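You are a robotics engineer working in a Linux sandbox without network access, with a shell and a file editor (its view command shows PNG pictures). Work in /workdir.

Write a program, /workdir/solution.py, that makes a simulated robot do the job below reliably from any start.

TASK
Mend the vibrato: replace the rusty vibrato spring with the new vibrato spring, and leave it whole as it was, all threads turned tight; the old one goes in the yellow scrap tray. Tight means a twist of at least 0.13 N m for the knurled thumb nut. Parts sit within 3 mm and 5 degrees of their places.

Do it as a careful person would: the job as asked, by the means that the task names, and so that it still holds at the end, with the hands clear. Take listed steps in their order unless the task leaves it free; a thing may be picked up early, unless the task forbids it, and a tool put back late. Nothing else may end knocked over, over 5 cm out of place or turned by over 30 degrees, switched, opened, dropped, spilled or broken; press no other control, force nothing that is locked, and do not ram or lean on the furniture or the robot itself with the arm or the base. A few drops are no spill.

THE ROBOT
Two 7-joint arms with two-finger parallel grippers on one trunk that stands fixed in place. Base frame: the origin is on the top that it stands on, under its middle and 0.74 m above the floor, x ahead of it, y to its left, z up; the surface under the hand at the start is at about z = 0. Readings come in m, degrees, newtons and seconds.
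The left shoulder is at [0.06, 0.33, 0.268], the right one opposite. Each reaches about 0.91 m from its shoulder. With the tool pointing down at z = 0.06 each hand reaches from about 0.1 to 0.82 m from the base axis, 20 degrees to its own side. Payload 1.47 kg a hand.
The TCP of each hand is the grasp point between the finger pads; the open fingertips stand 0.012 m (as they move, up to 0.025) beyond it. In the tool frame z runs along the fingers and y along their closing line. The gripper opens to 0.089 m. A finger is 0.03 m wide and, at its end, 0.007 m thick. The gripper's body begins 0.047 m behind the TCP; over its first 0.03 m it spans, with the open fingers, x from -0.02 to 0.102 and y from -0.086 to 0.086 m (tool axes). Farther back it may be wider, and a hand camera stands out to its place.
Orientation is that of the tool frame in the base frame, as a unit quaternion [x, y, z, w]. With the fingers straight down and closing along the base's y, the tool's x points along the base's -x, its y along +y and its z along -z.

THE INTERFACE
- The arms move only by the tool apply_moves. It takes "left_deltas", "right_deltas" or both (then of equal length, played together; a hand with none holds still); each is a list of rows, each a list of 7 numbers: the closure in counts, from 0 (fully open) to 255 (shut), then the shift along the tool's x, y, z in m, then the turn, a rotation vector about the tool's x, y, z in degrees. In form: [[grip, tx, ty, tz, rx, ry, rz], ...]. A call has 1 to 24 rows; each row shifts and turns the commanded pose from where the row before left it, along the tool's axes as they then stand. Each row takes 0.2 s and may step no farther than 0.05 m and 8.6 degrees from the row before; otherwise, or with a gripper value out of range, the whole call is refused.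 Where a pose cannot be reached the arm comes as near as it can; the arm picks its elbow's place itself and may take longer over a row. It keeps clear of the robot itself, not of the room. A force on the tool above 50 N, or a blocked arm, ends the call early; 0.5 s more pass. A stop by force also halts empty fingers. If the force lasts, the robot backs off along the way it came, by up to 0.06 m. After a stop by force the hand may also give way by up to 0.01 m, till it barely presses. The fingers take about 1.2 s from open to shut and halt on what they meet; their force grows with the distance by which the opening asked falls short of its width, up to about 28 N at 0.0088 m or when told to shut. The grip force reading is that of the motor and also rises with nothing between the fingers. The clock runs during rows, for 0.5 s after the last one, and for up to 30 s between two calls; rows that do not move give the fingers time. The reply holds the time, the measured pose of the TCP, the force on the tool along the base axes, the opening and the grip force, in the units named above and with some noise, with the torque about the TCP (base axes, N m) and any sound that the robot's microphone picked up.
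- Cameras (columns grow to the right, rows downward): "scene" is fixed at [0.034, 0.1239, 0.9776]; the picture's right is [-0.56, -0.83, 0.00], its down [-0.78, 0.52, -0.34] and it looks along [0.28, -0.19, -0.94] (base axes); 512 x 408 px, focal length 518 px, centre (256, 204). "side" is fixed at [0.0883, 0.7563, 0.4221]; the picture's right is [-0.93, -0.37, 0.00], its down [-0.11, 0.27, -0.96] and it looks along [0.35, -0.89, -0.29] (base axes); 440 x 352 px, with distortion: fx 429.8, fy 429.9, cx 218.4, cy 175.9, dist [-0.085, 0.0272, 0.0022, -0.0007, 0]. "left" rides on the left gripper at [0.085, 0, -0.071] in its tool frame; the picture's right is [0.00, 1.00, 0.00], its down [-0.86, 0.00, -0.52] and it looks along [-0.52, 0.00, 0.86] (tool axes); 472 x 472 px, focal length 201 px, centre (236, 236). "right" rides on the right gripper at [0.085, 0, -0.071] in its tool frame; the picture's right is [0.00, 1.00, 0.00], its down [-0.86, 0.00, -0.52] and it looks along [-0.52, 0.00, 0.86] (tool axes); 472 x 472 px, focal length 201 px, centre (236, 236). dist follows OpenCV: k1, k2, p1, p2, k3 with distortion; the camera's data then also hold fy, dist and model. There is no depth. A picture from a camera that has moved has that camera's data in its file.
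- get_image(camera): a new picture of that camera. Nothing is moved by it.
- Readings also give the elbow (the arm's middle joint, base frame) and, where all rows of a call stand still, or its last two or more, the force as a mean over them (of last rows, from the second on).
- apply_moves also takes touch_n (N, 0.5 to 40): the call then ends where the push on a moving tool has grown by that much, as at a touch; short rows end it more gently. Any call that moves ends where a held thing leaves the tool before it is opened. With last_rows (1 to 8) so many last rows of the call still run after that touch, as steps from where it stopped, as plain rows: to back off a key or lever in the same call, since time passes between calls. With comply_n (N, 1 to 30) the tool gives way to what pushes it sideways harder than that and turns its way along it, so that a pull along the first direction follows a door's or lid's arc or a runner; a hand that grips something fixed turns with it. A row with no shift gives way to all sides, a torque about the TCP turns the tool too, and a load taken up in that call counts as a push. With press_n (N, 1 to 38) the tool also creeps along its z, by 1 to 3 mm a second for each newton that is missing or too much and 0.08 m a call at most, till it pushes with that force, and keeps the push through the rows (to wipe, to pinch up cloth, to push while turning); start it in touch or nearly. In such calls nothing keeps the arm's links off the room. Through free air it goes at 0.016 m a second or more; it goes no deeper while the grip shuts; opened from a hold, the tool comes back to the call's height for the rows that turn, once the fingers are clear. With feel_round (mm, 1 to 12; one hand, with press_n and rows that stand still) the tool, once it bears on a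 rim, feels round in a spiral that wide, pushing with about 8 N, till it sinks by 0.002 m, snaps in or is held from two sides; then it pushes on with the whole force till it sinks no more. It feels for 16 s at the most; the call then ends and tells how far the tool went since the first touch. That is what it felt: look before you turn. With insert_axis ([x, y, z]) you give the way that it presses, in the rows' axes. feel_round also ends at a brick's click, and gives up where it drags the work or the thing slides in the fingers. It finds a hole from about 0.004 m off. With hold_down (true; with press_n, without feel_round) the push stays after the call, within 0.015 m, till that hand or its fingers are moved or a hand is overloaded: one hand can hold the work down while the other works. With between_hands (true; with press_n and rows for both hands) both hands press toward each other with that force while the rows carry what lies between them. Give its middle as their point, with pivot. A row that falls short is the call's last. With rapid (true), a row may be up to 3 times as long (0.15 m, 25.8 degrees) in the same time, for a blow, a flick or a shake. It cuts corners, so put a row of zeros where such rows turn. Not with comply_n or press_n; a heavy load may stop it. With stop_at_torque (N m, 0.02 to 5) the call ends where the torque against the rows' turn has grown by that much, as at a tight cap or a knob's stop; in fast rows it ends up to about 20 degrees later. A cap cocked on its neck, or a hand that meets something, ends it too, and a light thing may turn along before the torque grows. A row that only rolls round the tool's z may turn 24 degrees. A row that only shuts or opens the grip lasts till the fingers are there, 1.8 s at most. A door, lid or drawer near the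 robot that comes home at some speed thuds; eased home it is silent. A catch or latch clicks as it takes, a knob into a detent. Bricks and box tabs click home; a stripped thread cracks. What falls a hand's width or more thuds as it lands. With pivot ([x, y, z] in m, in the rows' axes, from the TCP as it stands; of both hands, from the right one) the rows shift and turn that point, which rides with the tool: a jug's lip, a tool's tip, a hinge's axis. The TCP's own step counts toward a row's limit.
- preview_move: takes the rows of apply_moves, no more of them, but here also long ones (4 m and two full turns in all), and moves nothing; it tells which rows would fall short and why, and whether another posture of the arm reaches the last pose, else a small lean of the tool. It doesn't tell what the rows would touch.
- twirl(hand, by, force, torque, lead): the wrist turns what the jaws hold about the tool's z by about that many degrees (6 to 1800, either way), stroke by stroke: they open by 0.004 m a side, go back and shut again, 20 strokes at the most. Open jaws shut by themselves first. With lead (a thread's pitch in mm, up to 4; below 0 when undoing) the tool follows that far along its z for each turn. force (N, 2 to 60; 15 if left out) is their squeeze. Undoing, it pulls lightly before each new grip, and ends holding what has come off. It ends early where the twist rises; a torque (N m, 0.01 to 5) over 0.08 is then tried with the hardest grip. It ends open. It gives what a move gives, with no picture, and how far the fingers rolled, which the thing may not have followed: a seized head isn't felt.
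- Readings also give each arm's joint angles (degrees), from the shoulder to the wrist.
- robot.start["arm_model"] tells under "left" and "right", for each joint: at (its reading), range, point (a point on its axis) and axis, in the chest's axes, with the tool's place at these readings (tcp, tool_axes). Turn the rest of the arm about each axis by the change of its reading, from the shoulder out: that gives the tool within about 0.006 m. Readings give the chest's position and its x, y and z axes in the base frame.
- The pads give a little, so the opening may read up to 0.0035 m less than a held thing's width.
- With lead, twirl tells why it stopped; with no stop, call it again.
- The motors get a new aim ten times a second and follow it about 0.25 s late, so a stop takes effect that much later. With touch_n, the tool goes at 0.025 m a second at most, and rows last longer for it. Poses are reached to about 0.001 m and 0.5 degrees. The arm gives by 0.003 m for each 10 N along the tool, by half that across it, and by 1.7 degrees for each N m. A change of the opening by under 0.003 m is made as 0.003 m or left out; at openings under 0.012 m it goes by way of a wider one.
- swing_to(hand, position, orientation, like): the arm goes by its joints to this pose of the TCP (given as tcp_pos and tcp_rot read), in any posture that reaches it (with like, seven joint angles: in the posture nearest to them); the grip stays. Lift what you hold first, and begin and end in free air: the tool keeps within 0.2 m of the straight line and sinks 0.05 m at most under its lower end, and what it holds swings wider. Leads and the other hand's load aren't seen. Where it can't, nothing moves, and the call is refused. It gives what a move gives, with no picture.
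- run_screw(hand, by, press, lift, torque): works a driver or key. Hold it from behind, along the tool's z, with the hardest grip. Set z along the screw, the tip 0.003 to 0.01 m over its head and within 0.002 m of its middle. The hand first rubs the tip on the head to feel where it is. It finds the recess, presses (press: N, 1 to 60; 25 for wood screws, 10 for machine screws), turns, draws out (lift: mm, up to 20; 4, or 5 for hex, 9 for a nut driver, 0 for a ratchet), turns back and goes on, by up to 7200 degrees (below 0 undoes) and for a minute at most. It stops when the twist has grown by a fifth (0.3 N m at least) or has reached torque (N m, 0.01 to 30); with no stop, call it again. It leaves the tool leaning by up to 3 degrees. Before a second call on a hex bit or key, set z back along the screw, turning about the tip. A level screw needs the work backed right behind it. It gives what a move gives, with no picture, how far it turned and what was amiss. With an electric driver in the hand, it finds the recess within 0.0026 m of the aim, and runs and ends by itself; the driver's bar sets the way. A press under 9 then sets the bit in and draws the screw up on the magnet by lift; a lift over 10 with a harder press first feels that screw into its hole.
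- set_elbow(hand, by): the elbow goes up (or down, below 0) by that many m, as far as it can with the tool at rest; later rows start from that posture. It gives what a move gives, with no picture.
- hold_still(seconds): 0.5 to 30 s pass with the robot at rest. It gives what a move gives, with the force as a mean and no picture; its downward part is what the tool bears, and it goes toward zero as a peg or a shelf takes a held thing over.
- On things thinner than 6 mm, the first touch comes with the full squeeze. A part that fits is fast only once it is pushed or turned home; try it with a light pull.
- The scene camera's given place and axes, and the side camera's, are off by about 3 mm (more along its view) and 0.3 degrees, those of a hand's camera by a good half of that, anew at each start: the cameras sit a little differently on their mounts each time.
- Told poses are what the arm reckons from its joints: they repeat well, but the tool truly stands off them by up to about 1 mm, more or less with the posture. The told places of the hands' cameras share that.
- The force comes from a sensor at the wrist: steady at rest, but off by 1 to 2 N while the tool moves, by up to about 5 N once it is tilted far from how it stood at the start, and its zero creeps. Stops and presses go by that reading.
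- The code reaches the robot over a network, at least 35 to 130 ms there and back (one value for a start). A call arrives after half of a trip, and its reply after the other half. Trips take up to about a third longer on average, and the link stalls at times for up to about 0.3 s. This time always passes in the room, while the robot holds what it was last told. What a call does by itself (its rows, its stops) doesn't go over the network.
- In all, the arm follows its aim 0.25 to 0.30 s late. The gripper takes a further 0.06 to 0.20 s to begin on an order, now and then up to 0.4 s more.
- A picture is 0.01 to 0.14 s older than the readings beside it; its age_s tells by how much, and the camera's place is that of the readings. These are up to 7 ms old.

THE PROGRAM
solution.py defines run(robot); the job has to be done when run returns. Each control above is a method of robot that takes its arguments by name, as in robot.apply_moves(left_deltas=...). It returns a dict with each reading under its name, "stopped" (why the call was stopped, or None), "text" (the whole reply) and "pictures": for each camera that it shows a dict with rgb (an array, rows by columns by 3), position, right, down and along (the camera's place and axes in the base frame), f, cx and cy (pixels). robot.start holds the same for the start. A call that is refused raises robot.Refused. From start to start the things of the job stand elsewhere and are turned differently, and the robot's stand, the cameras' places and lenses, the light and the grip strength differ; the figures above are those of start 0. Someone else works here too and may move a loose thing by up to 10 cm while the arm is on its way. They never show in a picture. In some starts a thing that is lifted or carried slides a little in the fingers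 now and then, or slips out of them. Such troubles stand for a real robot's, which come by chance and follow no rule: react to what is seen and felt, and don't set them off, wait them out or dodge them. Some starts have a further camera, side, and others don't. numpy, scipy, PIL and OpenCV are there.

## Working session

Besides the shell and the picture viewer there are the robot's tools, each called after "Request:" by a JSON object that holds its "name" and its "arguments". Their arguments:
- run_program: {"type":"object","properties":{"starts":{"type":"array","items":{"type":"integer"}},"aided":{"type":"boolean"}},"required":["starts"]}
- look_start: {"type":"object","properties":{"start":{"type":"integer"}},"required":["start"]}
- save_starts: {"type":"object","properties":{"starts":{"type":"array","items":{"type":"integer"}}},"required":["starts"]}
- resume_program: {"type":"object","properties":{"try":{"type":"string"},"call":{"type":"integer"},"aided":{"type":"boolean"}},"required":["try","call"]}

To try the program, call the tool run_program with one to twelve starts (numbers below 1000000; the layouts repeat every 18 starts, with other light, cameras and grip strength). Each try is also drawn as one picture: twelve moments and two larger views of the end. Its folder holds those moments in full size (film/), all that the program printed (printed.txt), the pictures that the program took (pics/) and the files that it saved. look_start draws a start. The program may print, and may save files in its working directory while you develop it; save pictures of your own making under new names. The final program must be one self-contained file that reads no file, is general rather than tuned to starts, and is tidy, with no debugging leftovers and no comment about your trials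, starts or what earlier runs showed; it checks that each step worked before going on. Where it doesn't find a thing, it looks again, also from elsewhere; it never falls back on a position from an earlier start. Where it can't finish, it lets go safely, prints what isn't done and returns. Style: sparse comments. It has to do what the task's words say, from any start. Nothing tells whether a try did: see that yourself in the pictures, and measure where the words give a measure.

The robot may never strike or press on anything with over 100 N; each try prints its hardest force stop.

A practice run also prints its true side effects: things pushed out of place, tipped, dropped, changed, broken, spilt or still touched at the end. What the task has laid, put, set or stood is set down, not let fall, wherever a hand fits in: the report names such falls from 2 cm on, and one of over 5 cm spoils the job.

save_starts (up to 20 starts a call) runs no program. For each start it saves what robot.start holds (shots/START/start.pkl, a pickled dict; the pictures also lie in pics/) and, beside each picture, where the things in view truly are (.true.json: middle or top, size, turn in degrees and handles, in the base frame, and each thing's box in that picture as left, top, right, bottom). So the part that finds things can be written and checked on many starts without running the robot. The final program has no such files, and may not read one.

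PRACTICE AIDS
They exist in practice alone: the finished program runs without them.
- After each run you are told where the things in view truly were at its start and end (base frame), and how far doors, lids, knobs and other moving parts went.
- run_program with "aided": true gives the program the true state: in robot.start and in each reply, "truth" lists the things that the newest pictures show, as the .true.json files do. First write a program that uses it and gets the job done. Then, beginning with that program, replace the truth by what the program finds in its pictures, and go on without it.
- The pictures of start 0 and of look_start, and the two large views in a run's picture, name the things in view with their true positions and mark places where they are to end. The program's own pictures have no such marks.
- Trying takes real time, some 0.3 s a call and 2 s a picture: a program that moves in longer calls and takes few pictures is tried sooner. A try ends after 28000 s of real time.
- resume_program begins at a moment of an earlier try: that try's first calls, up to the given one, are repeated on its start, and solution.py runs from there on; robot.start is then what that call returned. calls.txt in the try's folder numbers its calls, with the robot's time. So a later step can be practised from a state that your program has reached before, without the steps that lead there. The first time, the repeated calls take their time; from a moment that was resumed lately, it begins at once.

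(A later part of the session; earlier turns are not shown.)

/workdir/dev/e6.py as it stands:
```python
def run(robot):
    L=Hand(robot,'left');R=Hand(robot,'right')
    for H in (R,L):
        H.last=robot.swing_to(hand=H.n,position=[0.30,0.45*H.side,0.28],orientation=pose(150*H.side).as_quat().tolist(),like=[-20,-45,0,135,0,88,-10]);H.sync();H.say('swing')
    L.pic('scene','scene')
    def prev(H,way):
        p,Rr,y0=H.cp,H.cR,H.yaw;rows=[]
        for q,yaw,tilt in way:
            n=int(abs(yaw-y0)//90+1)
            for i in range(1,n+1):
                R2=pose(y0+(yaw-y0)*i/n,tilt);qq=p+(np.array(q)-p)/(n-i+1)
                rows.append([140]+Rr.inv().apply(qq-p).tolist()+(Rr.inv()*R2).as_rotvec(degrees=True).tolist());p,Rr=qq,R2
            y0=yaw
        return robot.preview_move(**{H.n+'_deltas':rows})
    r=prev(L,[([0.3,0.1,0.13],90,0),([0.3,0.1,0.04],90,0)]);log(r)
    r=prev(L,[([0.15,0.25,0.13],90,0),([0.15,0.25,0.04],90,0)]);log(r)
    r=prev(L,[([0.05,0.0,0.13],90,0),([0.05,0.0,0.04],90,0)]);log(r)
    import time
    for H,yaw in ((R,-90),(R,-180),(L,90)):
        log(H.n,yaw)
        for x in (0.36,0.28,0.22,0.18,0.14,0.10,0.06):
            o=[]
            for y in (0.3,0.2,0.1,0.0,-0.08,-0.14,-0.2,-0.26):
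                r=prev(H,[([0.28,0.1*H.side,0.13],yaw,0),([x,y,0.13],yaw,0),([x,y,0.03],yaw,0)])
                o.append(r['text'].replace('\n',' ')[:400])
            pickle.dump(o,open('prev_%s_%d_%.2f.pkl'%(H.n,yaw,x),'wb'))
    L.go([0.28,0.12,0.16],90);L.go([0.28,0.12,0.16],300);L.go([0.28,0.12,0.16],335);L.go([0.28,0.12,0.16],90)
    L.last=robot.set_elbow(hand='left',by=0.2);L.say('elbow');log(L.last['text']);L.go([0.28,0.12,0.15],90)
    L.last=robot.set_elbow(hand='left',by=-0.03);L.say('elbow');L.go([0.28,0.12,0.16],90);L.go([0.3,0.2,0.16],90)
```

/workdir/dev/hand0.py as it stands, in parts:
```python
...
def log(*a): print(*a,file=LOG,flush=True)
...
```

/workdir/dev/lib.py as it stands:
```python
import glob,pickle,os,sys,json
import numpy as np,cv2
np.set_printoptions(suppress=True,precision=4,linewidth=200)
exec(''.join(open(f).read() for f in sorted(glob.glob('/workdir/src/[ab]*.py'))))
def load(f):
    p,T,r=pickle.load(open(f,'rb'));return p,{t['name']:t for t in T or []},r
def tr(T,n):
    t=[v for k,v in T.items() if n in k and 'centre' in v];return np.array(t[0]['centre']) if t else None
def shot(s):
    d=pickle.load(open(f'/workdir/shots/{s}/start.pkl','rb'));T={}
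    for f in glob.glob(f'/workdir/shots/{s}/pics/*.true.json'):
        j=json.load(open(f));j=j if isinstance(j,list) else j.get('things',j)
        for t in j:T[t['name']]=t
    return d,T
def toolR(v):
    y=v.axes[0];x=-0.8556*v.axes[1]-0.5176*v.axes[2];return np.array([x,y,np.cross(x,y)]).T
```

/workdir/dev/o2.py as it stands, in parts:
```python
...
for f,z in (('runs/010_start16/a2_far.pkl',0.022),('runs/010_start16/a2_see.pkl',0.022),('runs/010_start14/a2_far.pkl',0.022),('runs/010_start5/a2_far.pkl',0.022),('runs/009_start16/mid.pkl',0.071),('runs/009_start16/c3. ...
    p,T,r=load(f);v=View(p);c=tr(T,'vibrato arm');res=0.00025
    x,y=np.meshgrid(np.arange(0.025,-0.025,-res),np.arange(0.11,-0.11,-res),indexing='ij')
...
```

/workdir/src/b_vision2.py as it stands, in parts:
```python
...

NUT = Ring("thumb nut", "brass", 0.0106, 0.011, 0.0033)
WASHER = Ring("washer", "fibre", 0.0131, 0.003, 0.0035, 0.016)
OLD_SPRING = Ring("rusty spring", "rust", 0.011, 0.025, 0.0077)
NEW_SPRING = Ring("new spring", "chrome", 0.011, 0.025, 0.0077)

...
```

```bash
cd /workdir; rm src/b_vision2.py; cat > src/a_head.py <<'E'
"""Replace the rusty spring of a guitar vibrato and put the vibrato together again."""
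from dataclasses import dataclass

import cv2
import numpy as np
from scipy.spatial.transform import Rotation

UP = np.array([0.0, 0.0, 1.0])
BOARD_Z, BLOCK_Z, PLATE_Z, STUD_Z, TRAY_Z = 0.012, 0.029, 0.034, 0.084, 0.016
CRUISE_Z = 0.132    # at this height of the TCP a held part clears the stud
TIP = 0.025         # from the TCP to the tips of the nearly shut fingers


class Setback(Exception):
    """A step went wrong, but another attempt may mend it."""


class Unfinished(Exception):
    """The job cannot go on."""


# ---------------------------------------------------------------- geometry

def flat(point, z=0.0):
    return np.array([point[0], point[1], z])


def gap(a, b):
    return float(np.hypot(a[0] - b[0], a[1] - b[1]))


def wrap(angle):
    return (angle + 180) % 360 - 180


def ramp(value, low, high):
    return np.clip((value - low) / (high - low), 0, 1)


def bearing(vector):
    return float(np.degrees(np.arctan2(vector[1], vector[0])))


def direction(heading, lean=90.0):
    heading, lean = np.radians(heading), np.radians(lean)
    return np.array([np.sin(lean) * np.cos(heading), np.sin(lean) * np.sin(heading), np.cos(lean)])


def turned(points, angle):
    c, s = np.cos(np.radians(angle)), np.sin(np.radians(angle))
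    return np.asarray(points, float) @ np.array([[c, s, 0], [-s, c, 0], [0, 0, 1]])


def inside(points, x0, x1, y0, y1):
    return (points[..., 0] > x0) & (points[..., 0] < x1) & (points[..., 1] > y0) & (points[..., 1] < y1)


def grid_round(centre, half, z, cell=0.002):
    span = np.arange(-round(half / cell), round(half / cell) + 1) * cell
    x, y = np.meshgrid(centre[0] + span, centre[1] + span, indexing="ij")
    return np.stack([x, y, np.full_like(x, z)], -1)


def polygon(corners, z, spacing=0.003):
    """Points and tangents along a closed outline."""
    corners = np.array([[x, y, z] for x, y in corners])
    points, tangents = [], []
    for a, b in zip(corners, np.roll(corners, -1, axis=0)):
        length = np.linalg.norm(b - a)
        share = np.arange(spacing, length - spacing / 2, spacing) / length
        points.append(a + share[:, None] * (b - a))
        tangents.append(np.tile((b - a) / length, (len(share), 1)))
    return np.vstack(points), np.vstack(tangents)


def rectangle(x0, x1, y0, y1, z, spacing=0.003):
    return polygon([(x0, y0), (x1, y0), (x1, y1), (x0, y1)], z, spacing)


def circle(centre, radius, axis=UP, count=24):
    u = np.cross(axis, [0.6, 0.8, 0.0] if abs(axis[2]) > 0.7 else UP)
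    u = u / np.linalg.norm(u)
    angle = np.linspace(0, 2 * np.pi, count, endpoint=False)[:, None]
    spokes = np.cos(angle) * u + np.sin(angle) * np.cross(axis, u)
    return centre + radius * spokes, np.cross(axis, spokes)


def joined(*curves):
    return tuple(np.vstack(column) for column in zip(*curves))


def climb(score, start, steps, halvings=4):
    """Pattern search for the nearest maximum."""
    best, steps = np.array(start, float), np.array(steps, float)
    top = score(best)
    for _ in range(halvings):
        for _ in range(12):
            before = top
            for step in np.diag(steps)[steps > 0]:
                for trial in (best + step, best - step):
                    value = score(trial)
                    if value > top:
                        best, top = trial, value
                        break
            if top == before:
                break
        steps = steps / 2
    return best, float(top)


@dataclass
class Frame:
    """A place and a turn about the vertical."""
    origin: np.ndarray
    angle: float

    def at(self, local):
        return self.origin + turned(local, self.angle)

    def local(self, points):
        return turned(np.asarray(points) - self.origin, -self.angle)


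@dataclass
class Pose:
    """A pose of the tool: at tilt 0 it points down, and a positive tilt lowers its camera."""
    position: np.ndarray
    yaw: float
    tilt: float = 0.0

    @property
    def rotation(self):
        return Rotation.from_euler("ZY", [self.yaw, 180 - self.tilt], degrees=True)

    def at_height(self, z):
        return Pose(flat(self.position, z), self.yaw, self.tilt)

E
cat > src/b_vision.py <<'E'

# ---------------------------------------------------------------- vision

class View:
    """A picture with its camera."""

    def __init__(self, picture):
        self.f, self.middle = picture["f"], np.array([picture["cx"], picture["cy"]]) - 0.5
        self.eye = np.array(picture["position"], float)
        self.axes = np.array([picture[key] for key in ("right", "down", "along")])
        rgb = cv2.GaussianBlur(picture["rgb"].astype(np.float32), (0, 0), 0.7) + 3
        self.root = np.sqrt(rgb)
        self.warm = np.log(rgb[..., 0] / rgb[..., 1])
        self.yellow = np.log(rgb[..., 1] / rgb[..., 2])
        self.maps = {}

    def project(self, points):
        q = (points - self.eye) @ self.axes.T
        return q[..., :2] / np.maximum(q[..., 2:], 1e-3) * self.f + self.middle

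    def pixel_size(self, point):
        return float((point - self.eye) @ self.axes[2] / self.f)

    @staticmethod
    def read(image, pixels):
        return cv2.remap(image, np.asarray(pixels, np.float32), None, cv2.INTER_LINEAR)

    def colour(self, material):
        """How much each pixel looks like the material, from 0 to 1."""
        if material not in self.maps:
            self.maps[material] = material(self).astype(np.float32)
        return self.maps[material]

    def plan(self, material, grid):
        return self.read(self.colour(material), self.project(grid))

    def beside(self, image, points, tangents, offsets):
        """Samples of the image to the sides of a curve, at offsets in pixels."""
        here = self.project(points)
        along = self.project(points + 1e-4 * tangents) - here
        normal = along[:, ::-1] * [1, -1] / (np.linalg.norm(along, axis=1, keepdims=True) + 1e-9)
        return self.read(image, here + np.array(offsets)[:, None, None] * normal)

    def edge(self, points, tangents, reach=1.0):
        """How clear an edge the picture has along a curve, from 0 to 1."""
        a, b = self.beside(self.root, points, tangents, (-reach, reach))
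        step = np.linalg.norm(a - b, axis=-1)
        return float(np.mean(step / (step + 2.0)))


def brass(view):
    return ramp(view.yellow, 0.55, 0.85) * ramp(view.warm, 0.85, 0.65)


def fibre(view):
    return ramp(view.warm, 0.45, 0.85) * ramp(view.warm - view.yellow, 0.1, 0.4)


def rust(view):
    return ramp(view.warm, 0.25, 0.42) * ramp(view.warm, 0.9, 0.7) * ramp(view.yellow - view.warm, 0.55, 0.25)


def wood(view):
    return ramp(view.warm + view.yellow, 0.35, 0.55) * ramp(view.yellow, 0.85, 0.7) * ramp(view.warm, 0.6, 0.45)


def yellow(view):
    return ramp(view.yellow, 0.65, 0.9) * ramp(view.warm, 0.7, 0.55)


def chrome(view):
    blue = view.root[..., 2]
    ground = cv2.medianBlur((blue * 15).astype(np.uint8), 61) / 15
    return ramp(blue - ground, 0.5, 1.5) * ramp(view.yellow, 0.45, 0.35) * ramp(view.warm, 0.35, 0.25)


def match(view, material, pattern, centre, half, z, angles=range(0, 360, 5)):
    """Best place and turn of a pattern of weighted boxes, as seen from above."""
    reach = max(np.hypot(max(-x0, x1), max(-y0, y1)) for x0, x1, y0, y1, _ in pattern)
    grid, window = grid_round(centre, half, z), grid_round((0, 0), reach, 0)
    plan = view.plan(material, grid)
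    best = (None, -np.inf)
    for angle in angles:
        local, kernel = turned(window, -angle), np.zeros(window.shape[:2], np.float32)
        for *bounds, weight in pattern:
            kernel[inside(local, *bounds)] = weight
        scores = cv2.filter2D(plan, -1, kernel / kernel.clip(0).sum(), borderType=cv2.BORDER_CONSTANT)
        if scores.max() > best[1]:
            best = (Frame(flat(grid[np.unravel_index(scores.argmax(), scores.shape)]), angle), float(scores.max()))
    return best


def fit_edges(score, start, steps):
    """Climbs an edge score, first with a wide reach, then with a narrow one."""
    steps = np.array(steps, float)
    for reach, share, halvings in ((4.0, 1, 2), (2.0, 1 / 3, 2), (1.0, 1 / 6, 4)):
        start, quality = climb(lambda pose: score(pose, reach), start, steps * share, halvings)
    return start, quality


# The vibrato's frame has its origin under the stud and its y along the handle.
BLOCK_EDGES = joined(rectangle(-0.0242, 0.0958, -0.08, 0.08, BLOCK_Z),
                     rectangle(0.0263, 0.0698, -0.0118, 0.0158, PLATE_Z, 0.0012))
BLOCK_PATTERN = [(-0.05, 0.122, -0.106, 0.106, -0.5), (-0.036, 0.108, -0.048, 0.048, 1),
                 (-0.002, 0.074, -0.092, 0.092, 1), (-0.024, 0.096, -0.08, 0.08, 1),
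                 (-0.014, 0.086, -0.068, 0.054, -0.7)]
TRAY_PATTERN = [(-0.065, 0.065, -0.057, 0.057, -1), (-0.05, 0.05, -0.0425, 0.0425, 1)]


def block_edge(view, pose, reach=1.0):
    points, tangents = BLOCK_EDGES
    return view.edge(flat(pose) + turned(points, pose[2]), turned(tangents, pose[2]), reach)


def fit_block(view, guess):
    pose, quality = fit_edges(lambda p, reach: block_edge(view, p, reach),
                              [*guess.origin[:2], guess.angle], [0.003, 0.003, 1.5])
    return Frame(flat(pose), wrap(pose[2])), quality


@dataclass
class Sighting:
    """Where a part is: the middle of its bore, its lean from upright and the heading of lean or handle."""
    centre: np.ndarray
    lean: float = 0.0
    heading: float = 0.0
    quality: float = 0.0


@dataclass(eq=False)
class Part:
    name: str
    radius: float
    height: float
    seat: float     # height of its underside on the stud
    bite: float     # how far the fingertips reach past its middle
    squeeze: float  # the opening asked to hold it

    @property
    def top(self):
        return self.seat + self.height


@dataclass(eq=False)
class Ring(Part):
    material: object
    bore: float

    def spots(self, views, centre, half, heights):
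        """Places where a patch of the part's colour and size shows, the clearest first."""
        distance = np.linalg.norm(grid_round((0, 0), self.radius + 0.014, 0), axis=-1)
        disc, round_it = distance < self.radius, abs(distance - self.radius - 0.0105) < 0.0035
        kernel = (disc / disc.sum() - round_it / round_it.sum()).astype(np.float32)
        grids = np.array([grid_round(centre, half + 0.02, z) for z in heights])
        scores = np.array([cv2.filter2D(np.min([view.plan(self.material, grid) for view in views], 0), -1, kernel)
                           for grid in grids])
        scores[np.linalg.norm(flat(centre)[:2] - grids[..., :2], axis=-1) > half] = 0
        while scores.max() > 0.15:
            spot = grids[np.unravel_index(scores.argmax(), scores.shape)]
            scores[np.linalg.norm(grids[..., :2] - spot[:2], axis=-1) < 0.02] = 0
            yield Sighting(spot)

    def overlap(self, view, near):
        """Makes a function that tells how well the part's outline covers its colour in the picture."""
        scale = view.pixel_size(near)
        half = int((0.024 + self.radius) / scale)
        corner = np.round(view.project(near)) - half
        span = np.arange(2 * half + 1)
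        patch = view.read(view.colour(self.material), np.stack(np.meshgrid(span, span), -1) + corner)
        hole, margin = (cv2.getStructuringElement(cv2.MORPH_ELLIPSE, (2 * int(size / scale) + 3,) * 2)
                        for size in (self.bore, 0.003))
        patch = cv2.morphologyEx(patch, cv2.MORPH_CLOSE, hole)

        def share(centre, axis):
            rim = circle(centre, self.radius, axis)[0]
            rims = view.project(np.vstack([rim + axis * self.height / 2, rim - axis * self.height / 2]))
            hull = cv2.convexHull(((rims - corner) * 16).astype(np.int32))
            shape = cv2.fillConvexPoly(np.zeros(patch.shape, np.uint8), hull, 255, cv2.LINE_AA, 4)
            covered, around = shape / np.float32(255), cv2.dilate(shape, margin) / np.float32(255)
            both = (patch * covered).sum()
            return both / (covered.sum() + (patch * around).sum() - both + 1)

        return share

    def fit_outline(self, views, near, starts, turn_steps, bonus=lambda centre, axis: 0):
        shares = [self.overlap(view, near) for view in views]

        def score(pose):
            axis = direction(pose[4], pose[3])
            return np.mean([share(pose[:3], axis) for share in shares]) + bonus(pose[:3], axis)

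        steps = np.array([0.003, 0.003, 0.004, *turn_steps])
        rough = max((climb(score, [*near, *start], steps, 1) for start in starts), key=lambda fit: fit[1])
        pose, quality = climb(score, rough[0], steps / 2, 3)
        axis = direction(pose[4], pose[3])
        axis = axis if axis[2] >= 0 else -axis
        return Sighting(pose[:3], float(np.degrees(np.arccos(axis[2]))), bearing(axis), quality)

    def upright_edge(self, view, centre):
        top, bottom = centre + UP * self.height / 2, centre - UP * self.height / 2
        points, tangents = circle(bottom, self.radius, UP, 48)
        facing = (points - bottom) @ (view.eye - bottom) > self.radius ** 2
        return view.edge(*joined(circle(top, self.radius, UP, 48), circle(top, self.bore),
                                 (points[facing], tangents[facing])))

    def examine(self, views, guess):
        upright = self.fit_outline(views, guess.centre, [(0, 0)], (0, 0))
        starts = [(90, h) for h in range(0, 180, 30)] + [(30, h) for h in range(0, 360, 90)]
        leaning = self.fit_outline(views, upright.centre, starts, (12, 15))
        if leaning.lean > 12 and leaning.quality > upright.quality + 0.05:
            return leaning if leaning.quality > 0.55 else None
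        upright.centre, _ = climb(lambda centre: np.mean([self.upright_edge(view, centre) for view in views]),
                                  upright.centre, [0.0005, 0.0005, 0.001])
        return upright if upright.quality > 0.55 else None


class Coil(Ring):
    """A bright spring, known by its top turn when it stands and by its bands when it lies."""

    def top_turn(self, view, centre):
        points, tangents = circle(centre + UP * 0.011, 0.0094, UP, 48)
        side = 0.0024 / view.pixel_size(centre)
        a, middle, b = view.beside(view.root[..., 2], points, tangents, (-side, 0, side))
        ridge = (middle - (a + b) / 2).reshape(12, 4).mean(1)
        return float(np.mean(ridge / (np.abs(ridge) + 0.7)))

    def bands(self, view, centre, axis):
        along, angle = np.meshgrid(np.linspace(-0.011, 0.011, 23), np.radians(np.linspace(-60, 60, 9)))
        along, angle, sideways = along.reshape(-1, 1), angle.reshape(-1, 1), np.cross(axis, UP)
        points = centre + along * axis + 0.01 * (np.sin(angle) * sideways + np.cos(angle) * UP)
        wire = np.cos(angle) * sideways - np.sin(angle) * UP
        steps = np.array([0.0011 * wire, -0.0011 * wire, 0.0011 * axis + 0 * wire, -0.0011 * axis + 0 * wire])
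        grey = view.read(view.root[..., 2], view.project(points + steps))
        change = np.abs(grey[::2] - grey[1::2])
        with_wire, across_wire = np.mean(change / (change + 1), axis=1)
        return float(across_wire - with_wire)

    def examine(self, views, guess):
        def ring(centre):
            return np.mean([self.top_turn(view, centre) for view in views])

        def banded(centre, axis):
            return np.mean([self.bands(view, centre, axis) for view in views])

        rough = self.fit_outline(views, guess.centre, [(0, 0)], (0, 0))
        shifts = np.mgrid[-4:5:2, -4:5:2, -9:10:3].reshape(3, -1).T * 0.001
        starts = sorted(rough.centre + shifts, key=ring)[-4:]
        centre, clear = max((climb(ring, start, [0.001, 0.001, 0.002]) for start in starts), key=lambda fit: fit[1])
        if clear > 0.55 and rough.quality > 0.35:
            return Sighting(centre, quality=clear)
        lying = self.fit_outline(views, rough.centre, [(90, h) for h in range(0, 180, 30)], (0, 15), banded)
        return lying if lying.quality > 0.55 and banded(lying.centre, direction(lying.heading)) > 0.12 else None


class Lever(Part):
    """The vibrato arm; its frame has its origin in the stud's hole and its x along the handle."""
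    OUTLINE = [(-0.048, 0.009), (0.009, 0.0125), (0.013, 0.009), (0.013, 0.006), (0.133, 0.008)]
    EDGES = joined(polygon(OUTLINE + [(x, -y) for x, y in OUTLINE[::-1]], 0.003),
                   circle(np.array([0, 0, 0.005]), 0.0033, UP, 40),
                   circle(np.array([-0.038, 0, 0.005]), 0.0028, UP, 30))
    PATTERN = [(-0.06, 0.145, -0.021, 0.021, -0.5), (-0.05, 0.014, -0.013, 0.013, 0), (0, 0.136, -0.01, 0.01, 0),
               (-0.047, 0.012, -0.009, 0.009, 1), (0.012, 0.132, -0.006, 0.006, 1)]

    def spots(self, views, centre, half, heights):
        for z in heights[::2]:
            frame, score = match(views[0], chrome, self.PATTERN, centre, half + 0.14, z + 0.005, range(0, 360, 4))
            if score > 0.25:
                yield Sighting(flat(frame.origin, z), 0, frame.angle)

    def examine(self, views, guess):
        def score(pose, reach):
            turn = Rotation.from_euler("ZY", pose[3:], degrees=True).as_matrix().T
            return np.mean([view.edge(pose[:3] + self.EDGES[0] @ turn, self.EDGES[1] @ turn, reach) for view in views])

        steps = [0.003, 0.003, 0.003, 1.5, 2]
        starts = [guess.centre + along * direction(guess.heading) for along in (0, -0.005, 0.005)]
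        pose, quality = max((fit_edges(score, [*start, guess.heading, 0], steps) for start in starts),
                            key=lambda fit: fit[1])
        return Sighting(pose[:3], abs(pose[4]), pose[3], quality) if quality > 0.33 else None


OLD_SPRING = Ring("rusty spring", 0.011, 0.025, 0.036, 0.002, 0.0, rust, 0.0077)
NEW_SPRING = Coil("new spring", 0.011, 0.025, 0.036, 0.002, 0.0, chrome, 0.0077)
ARM = Lever("vibrato arm", 0.011, 0.010, 0.061, 0.004, 0.0)
WASHER = Ring("washer", 0.0131, 0.003, 0.071, 0.0045, 0.016, fibre, 0.0035)
NUT = Ring("thumb nut", 0.0105, 0.011, 0.074, 0.004, 0.0, brass, 0.0033)

E
cat > dev/t5.py <<'E'
exec(open('/workdir/dev/lib.py').read())
import time
H=np.arange(0.005,0.09,0.008)
def test(files,part,key,off=(0.01,-0.008,0)):
    V=[]
    for f in files:
        p,T,r=load(f);V.append(View(p))
    c=tr(T,key);t=time.time()
    if part is ARM:c=c-[0,0.043,0]
    o=None
    for g in list(part.spots(V,c+off,0.03,H))[:3]:
        o=part.examine(V,g)
        if o:break
    print(files[0][5:-4].ljust(22),part.name,None if o is None else ((o.centre-c)*1e3,round(o.lean),round(o.heading,1),round(o.quality,2)),[v['tilt'] for k,v in T.items() if key in k],round(time.time()-t,1))
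for d in sorted(glob.glob('runs/009*')):test([d+'/s0.pkl',d+'/s2.pkl'],NEW_SPRING,'new vib')
for d in sorted(glob.glob('runs/010*')):
    if os.path.exists(d+'/n2_see.pkl'):
        test([d+'/a2_far.pkl',d+'/a2_see.pkl'],ARM,'vibrato arm');test([d+'/a2_far.pkl',d+'/n2_far.pkl'],NUT,'nut');test([d+'/a2_far.pkl',d+'/w2_far.pkl'],WASHER,'washer');test([d+'/s_far.pkl',d+'/o_park.pkl'],OLD_SPRING,'rusty')
d='runs/010_start6';test([d+'/a2_far.pkl',d+'/w2_far.pkl'],WASHER,'washer')
d='runs/010_start2';test([d+'/n_low.pkl',d+'/lost.pkl'],NUT,'nut')
E
python dev/t5.py
```

```text
009_start1/s0          new spring (array([ 0.125, -0.25 , -2.5  ]), 0, 0.0, 0.82) [0] 0.2
009_start10/s0         new spring (array([ 0.25 ,  0.625, -7.   ]), 90, 0.0, 0.63) [90] 0.3
009_start13/s0         new spring (array([-2.,  4.,  0.]), 90, 95.6, 0.79) [0] 0.3
009_start14/s0         new spring (array([-1.375,  0.125, -3.5  ]), 0, 0.0, 0.82) [0] 0.2
009_start15/s0         new spring (array([ 0.   , -0.875, -0.5  ]), 0, 0.0, 0.83) [0] 0.2
009_start16/s0         new spring (array([ 0.625,  0.375, -0.5  ]), 0, 0.0, 0.64) [0] 0.2
009_start17/s0         new spring (array([ 1.   ,  0.125, -5.5  ]), 90, -176.3, 0.72) [90] 0.4
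009_start2/s0          new spring (array([1. , 0.5, 3. ]), 0, 0.0, 0.77) [0] 0.5
009_start3/s0          new spring (array([0.625, 1.25 , 1.75 ]), 0, 0.0, 0.82) [0] 0.2
009_start4/s0          new spring (array([ 0.375, -1.   ,  1.5  ]), 0, 0.0, 0.72) [0] 0.2
009_start5/s0          new spring (array([-0.5  ,  0.125, -2.   ]), 0, 0.0, 0.82) [0] 0.2
009_start8/s0          new spring (array([ 0.25, -1.25,  0.  ]), 0, 0.0, 0.73) [0] 0.2
010_start11/a2_far     vibrato arm (array([-1.75  ,  0.25  ,  0.3125]), 1, np.float64(89.5), 0.66) [0] 1.5
010_start11/a2_far     thumb nut (array([-2.   ,  2.375, -4.   ]), 28, -76.9, 0.84) [0] 0.1
010_start11/a2_far     washer (array([-2.0625,  0.625 , -0.25  ]), 0, 0.0, 0.9) [0] 0.2
010_start11/s_far      rusty spring (array([  0.875,  -8.375, -10.5  ]), 16, 88.1, 0.77) [0] 0.1
010_start14/a2_far     vibrato arm (array([ 1.1875, -1.5   , -0.8125]), 1, np.float64(89.4), 0.72) [0] 1.5
010_start14/a2_far     thumb nut (array([ 0.875,  1.75 , -5.5  ]), 27, -76.9, 0.87) [0] 0.1
010_start14/a2_far     washer (array([ 1.375, -1.375, -0.25 ]), 0, 0.0, 0.91) [0] 0.2
010_start14/s_far      rusty spring (array([  0.5625, -11.    , -21.875 ]), 0, 0.0, 0.72) [0] 0.2
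010_start16/a2_far     vibrato arm (array([ 0.8125,  0.5   , -0.8125]), 1, np.float64(89.6), 0.73) [0] 1.5
010_start16/a2_far     thumb nut (array([ 0.  ,  3.75, -5.5 ]), 28, -75.0, 0.86) [0] 0.1
010_start16/a2_far     washer (array([-0.5625,  0.4375,  0.    ]), 0, 0.0, 0.92) [0] 0.2
010_start16/s_far      rusty spring (array([ 2.  , -4.75, -6.  ]), 18, 82.5, 0.77) [0] 0.2
010_start5/a2_far      vibrato arm (array([-0.5755,  0.747 , -0.875 ]), 1, np.float64(89.2), 0.63) [0] 1.6
010_start5/a2_far      thumb nut (array([-0.375,  5.5  , -8.   ]), 30, -78.8, 0.87) [0] 0.1
010_start5/a2_far      washer (array([-0.5  ,  1.625, -3.375]), 0, 0.0, 0.92) [0] 0.2
010_start5/s_far       rusty spring (array([  1.5   , -12.3125, -23.5   ]), 0, 0.0, 0.66) [0] 0.2
010_start7/a2_far      vibrato arm (array([ 0.5   , -1.9375,  1.3125]), 1, np.float64(89.4), 0.7) [0] 1.6
010_start7/a2_far      thumb nut (array([ 0.375,  1.375, -2.5  ]), 27, -78.8, 0.86) [0] 0.1
010_start7/a2_far      washer (array([ 0.5625, -0.9375,  0.25  ]), 0, 0.0, 0.9) [0] 0.2
010_start7/s_far       rusty spring (array([ -1.25 ,  -6.375, -11.5  ]), 45, 93.8, 0.7) [0] 0.1
010_start8/a2_far      vibrato arm (array([-1.5   ,  1.1875,  1.4375]), 1, np.float64(89.8), 0.71) [0] 1.6
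010_start8/a2_far      thumb nut (array([-1.5,  5. , -4. ]), 30, -75.0, 0.81) [0] 0.1
010_start8/a2_far      washer (array([-2.5  ,  1.25 , -0.875]), 0, 0.0, 0.89) [0] 0.2
010_start8/s_far       rusty spring (array([ -2.0625, -16.25  , -20.75  ]), 0, 0.0, 0.76) [0] 0.2
010_start6/a2_far      washer (array([-1.875, -0.125,  0.5  ]), 23, 138.8, 0.89) [19] 0.2
010_start2/n_low       thumb nut (array([-2.625,  2.5  , -7.5  ]), 88, -20.6, 0.9) [90] 0.3
```

```bash
cd /workdir; cat > dev/maps.py <<'E'
exec(open('/workdir/dev/lib.py').read())
rows=[]
for mat,key,pat in ((brass,'nut','runs/010*/n2_far.pkl'),(brass,'nut','runs/010*/n2_see.pkl'),(rust,'rusty','runs/010*/o_park.pkl'),(rust,'rusty','runs/010*/o_see.pkl'),(chrome,'new vib','runs/009_start1*/s2.pkl')):
    row=[]
    for f in sorted(glob.glob(pat))[:6]:
        p,T,r=load(f);v=View(p);c=tr(T,key);u=v.project(c);h=0.028/v.pixel_size(c);g=np.linspace(-h,h,130)
        G=np.stack(np.meshgrid(g,g),-1)+u
        row+= [(255*(v.read(p['rgb'],G)[:,:,::-1]/255.)**0.7).astype(np.uint8),np.repeat((v.read(v.colour(mat),G)*255).astype(np.uint8)[...,None],3,2)]
    rows.append(np.hstack(row))
cv2.imwrite('v.png',np.vstack(rows))
E
python dev/maps.py
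```

```text
(no output)
```

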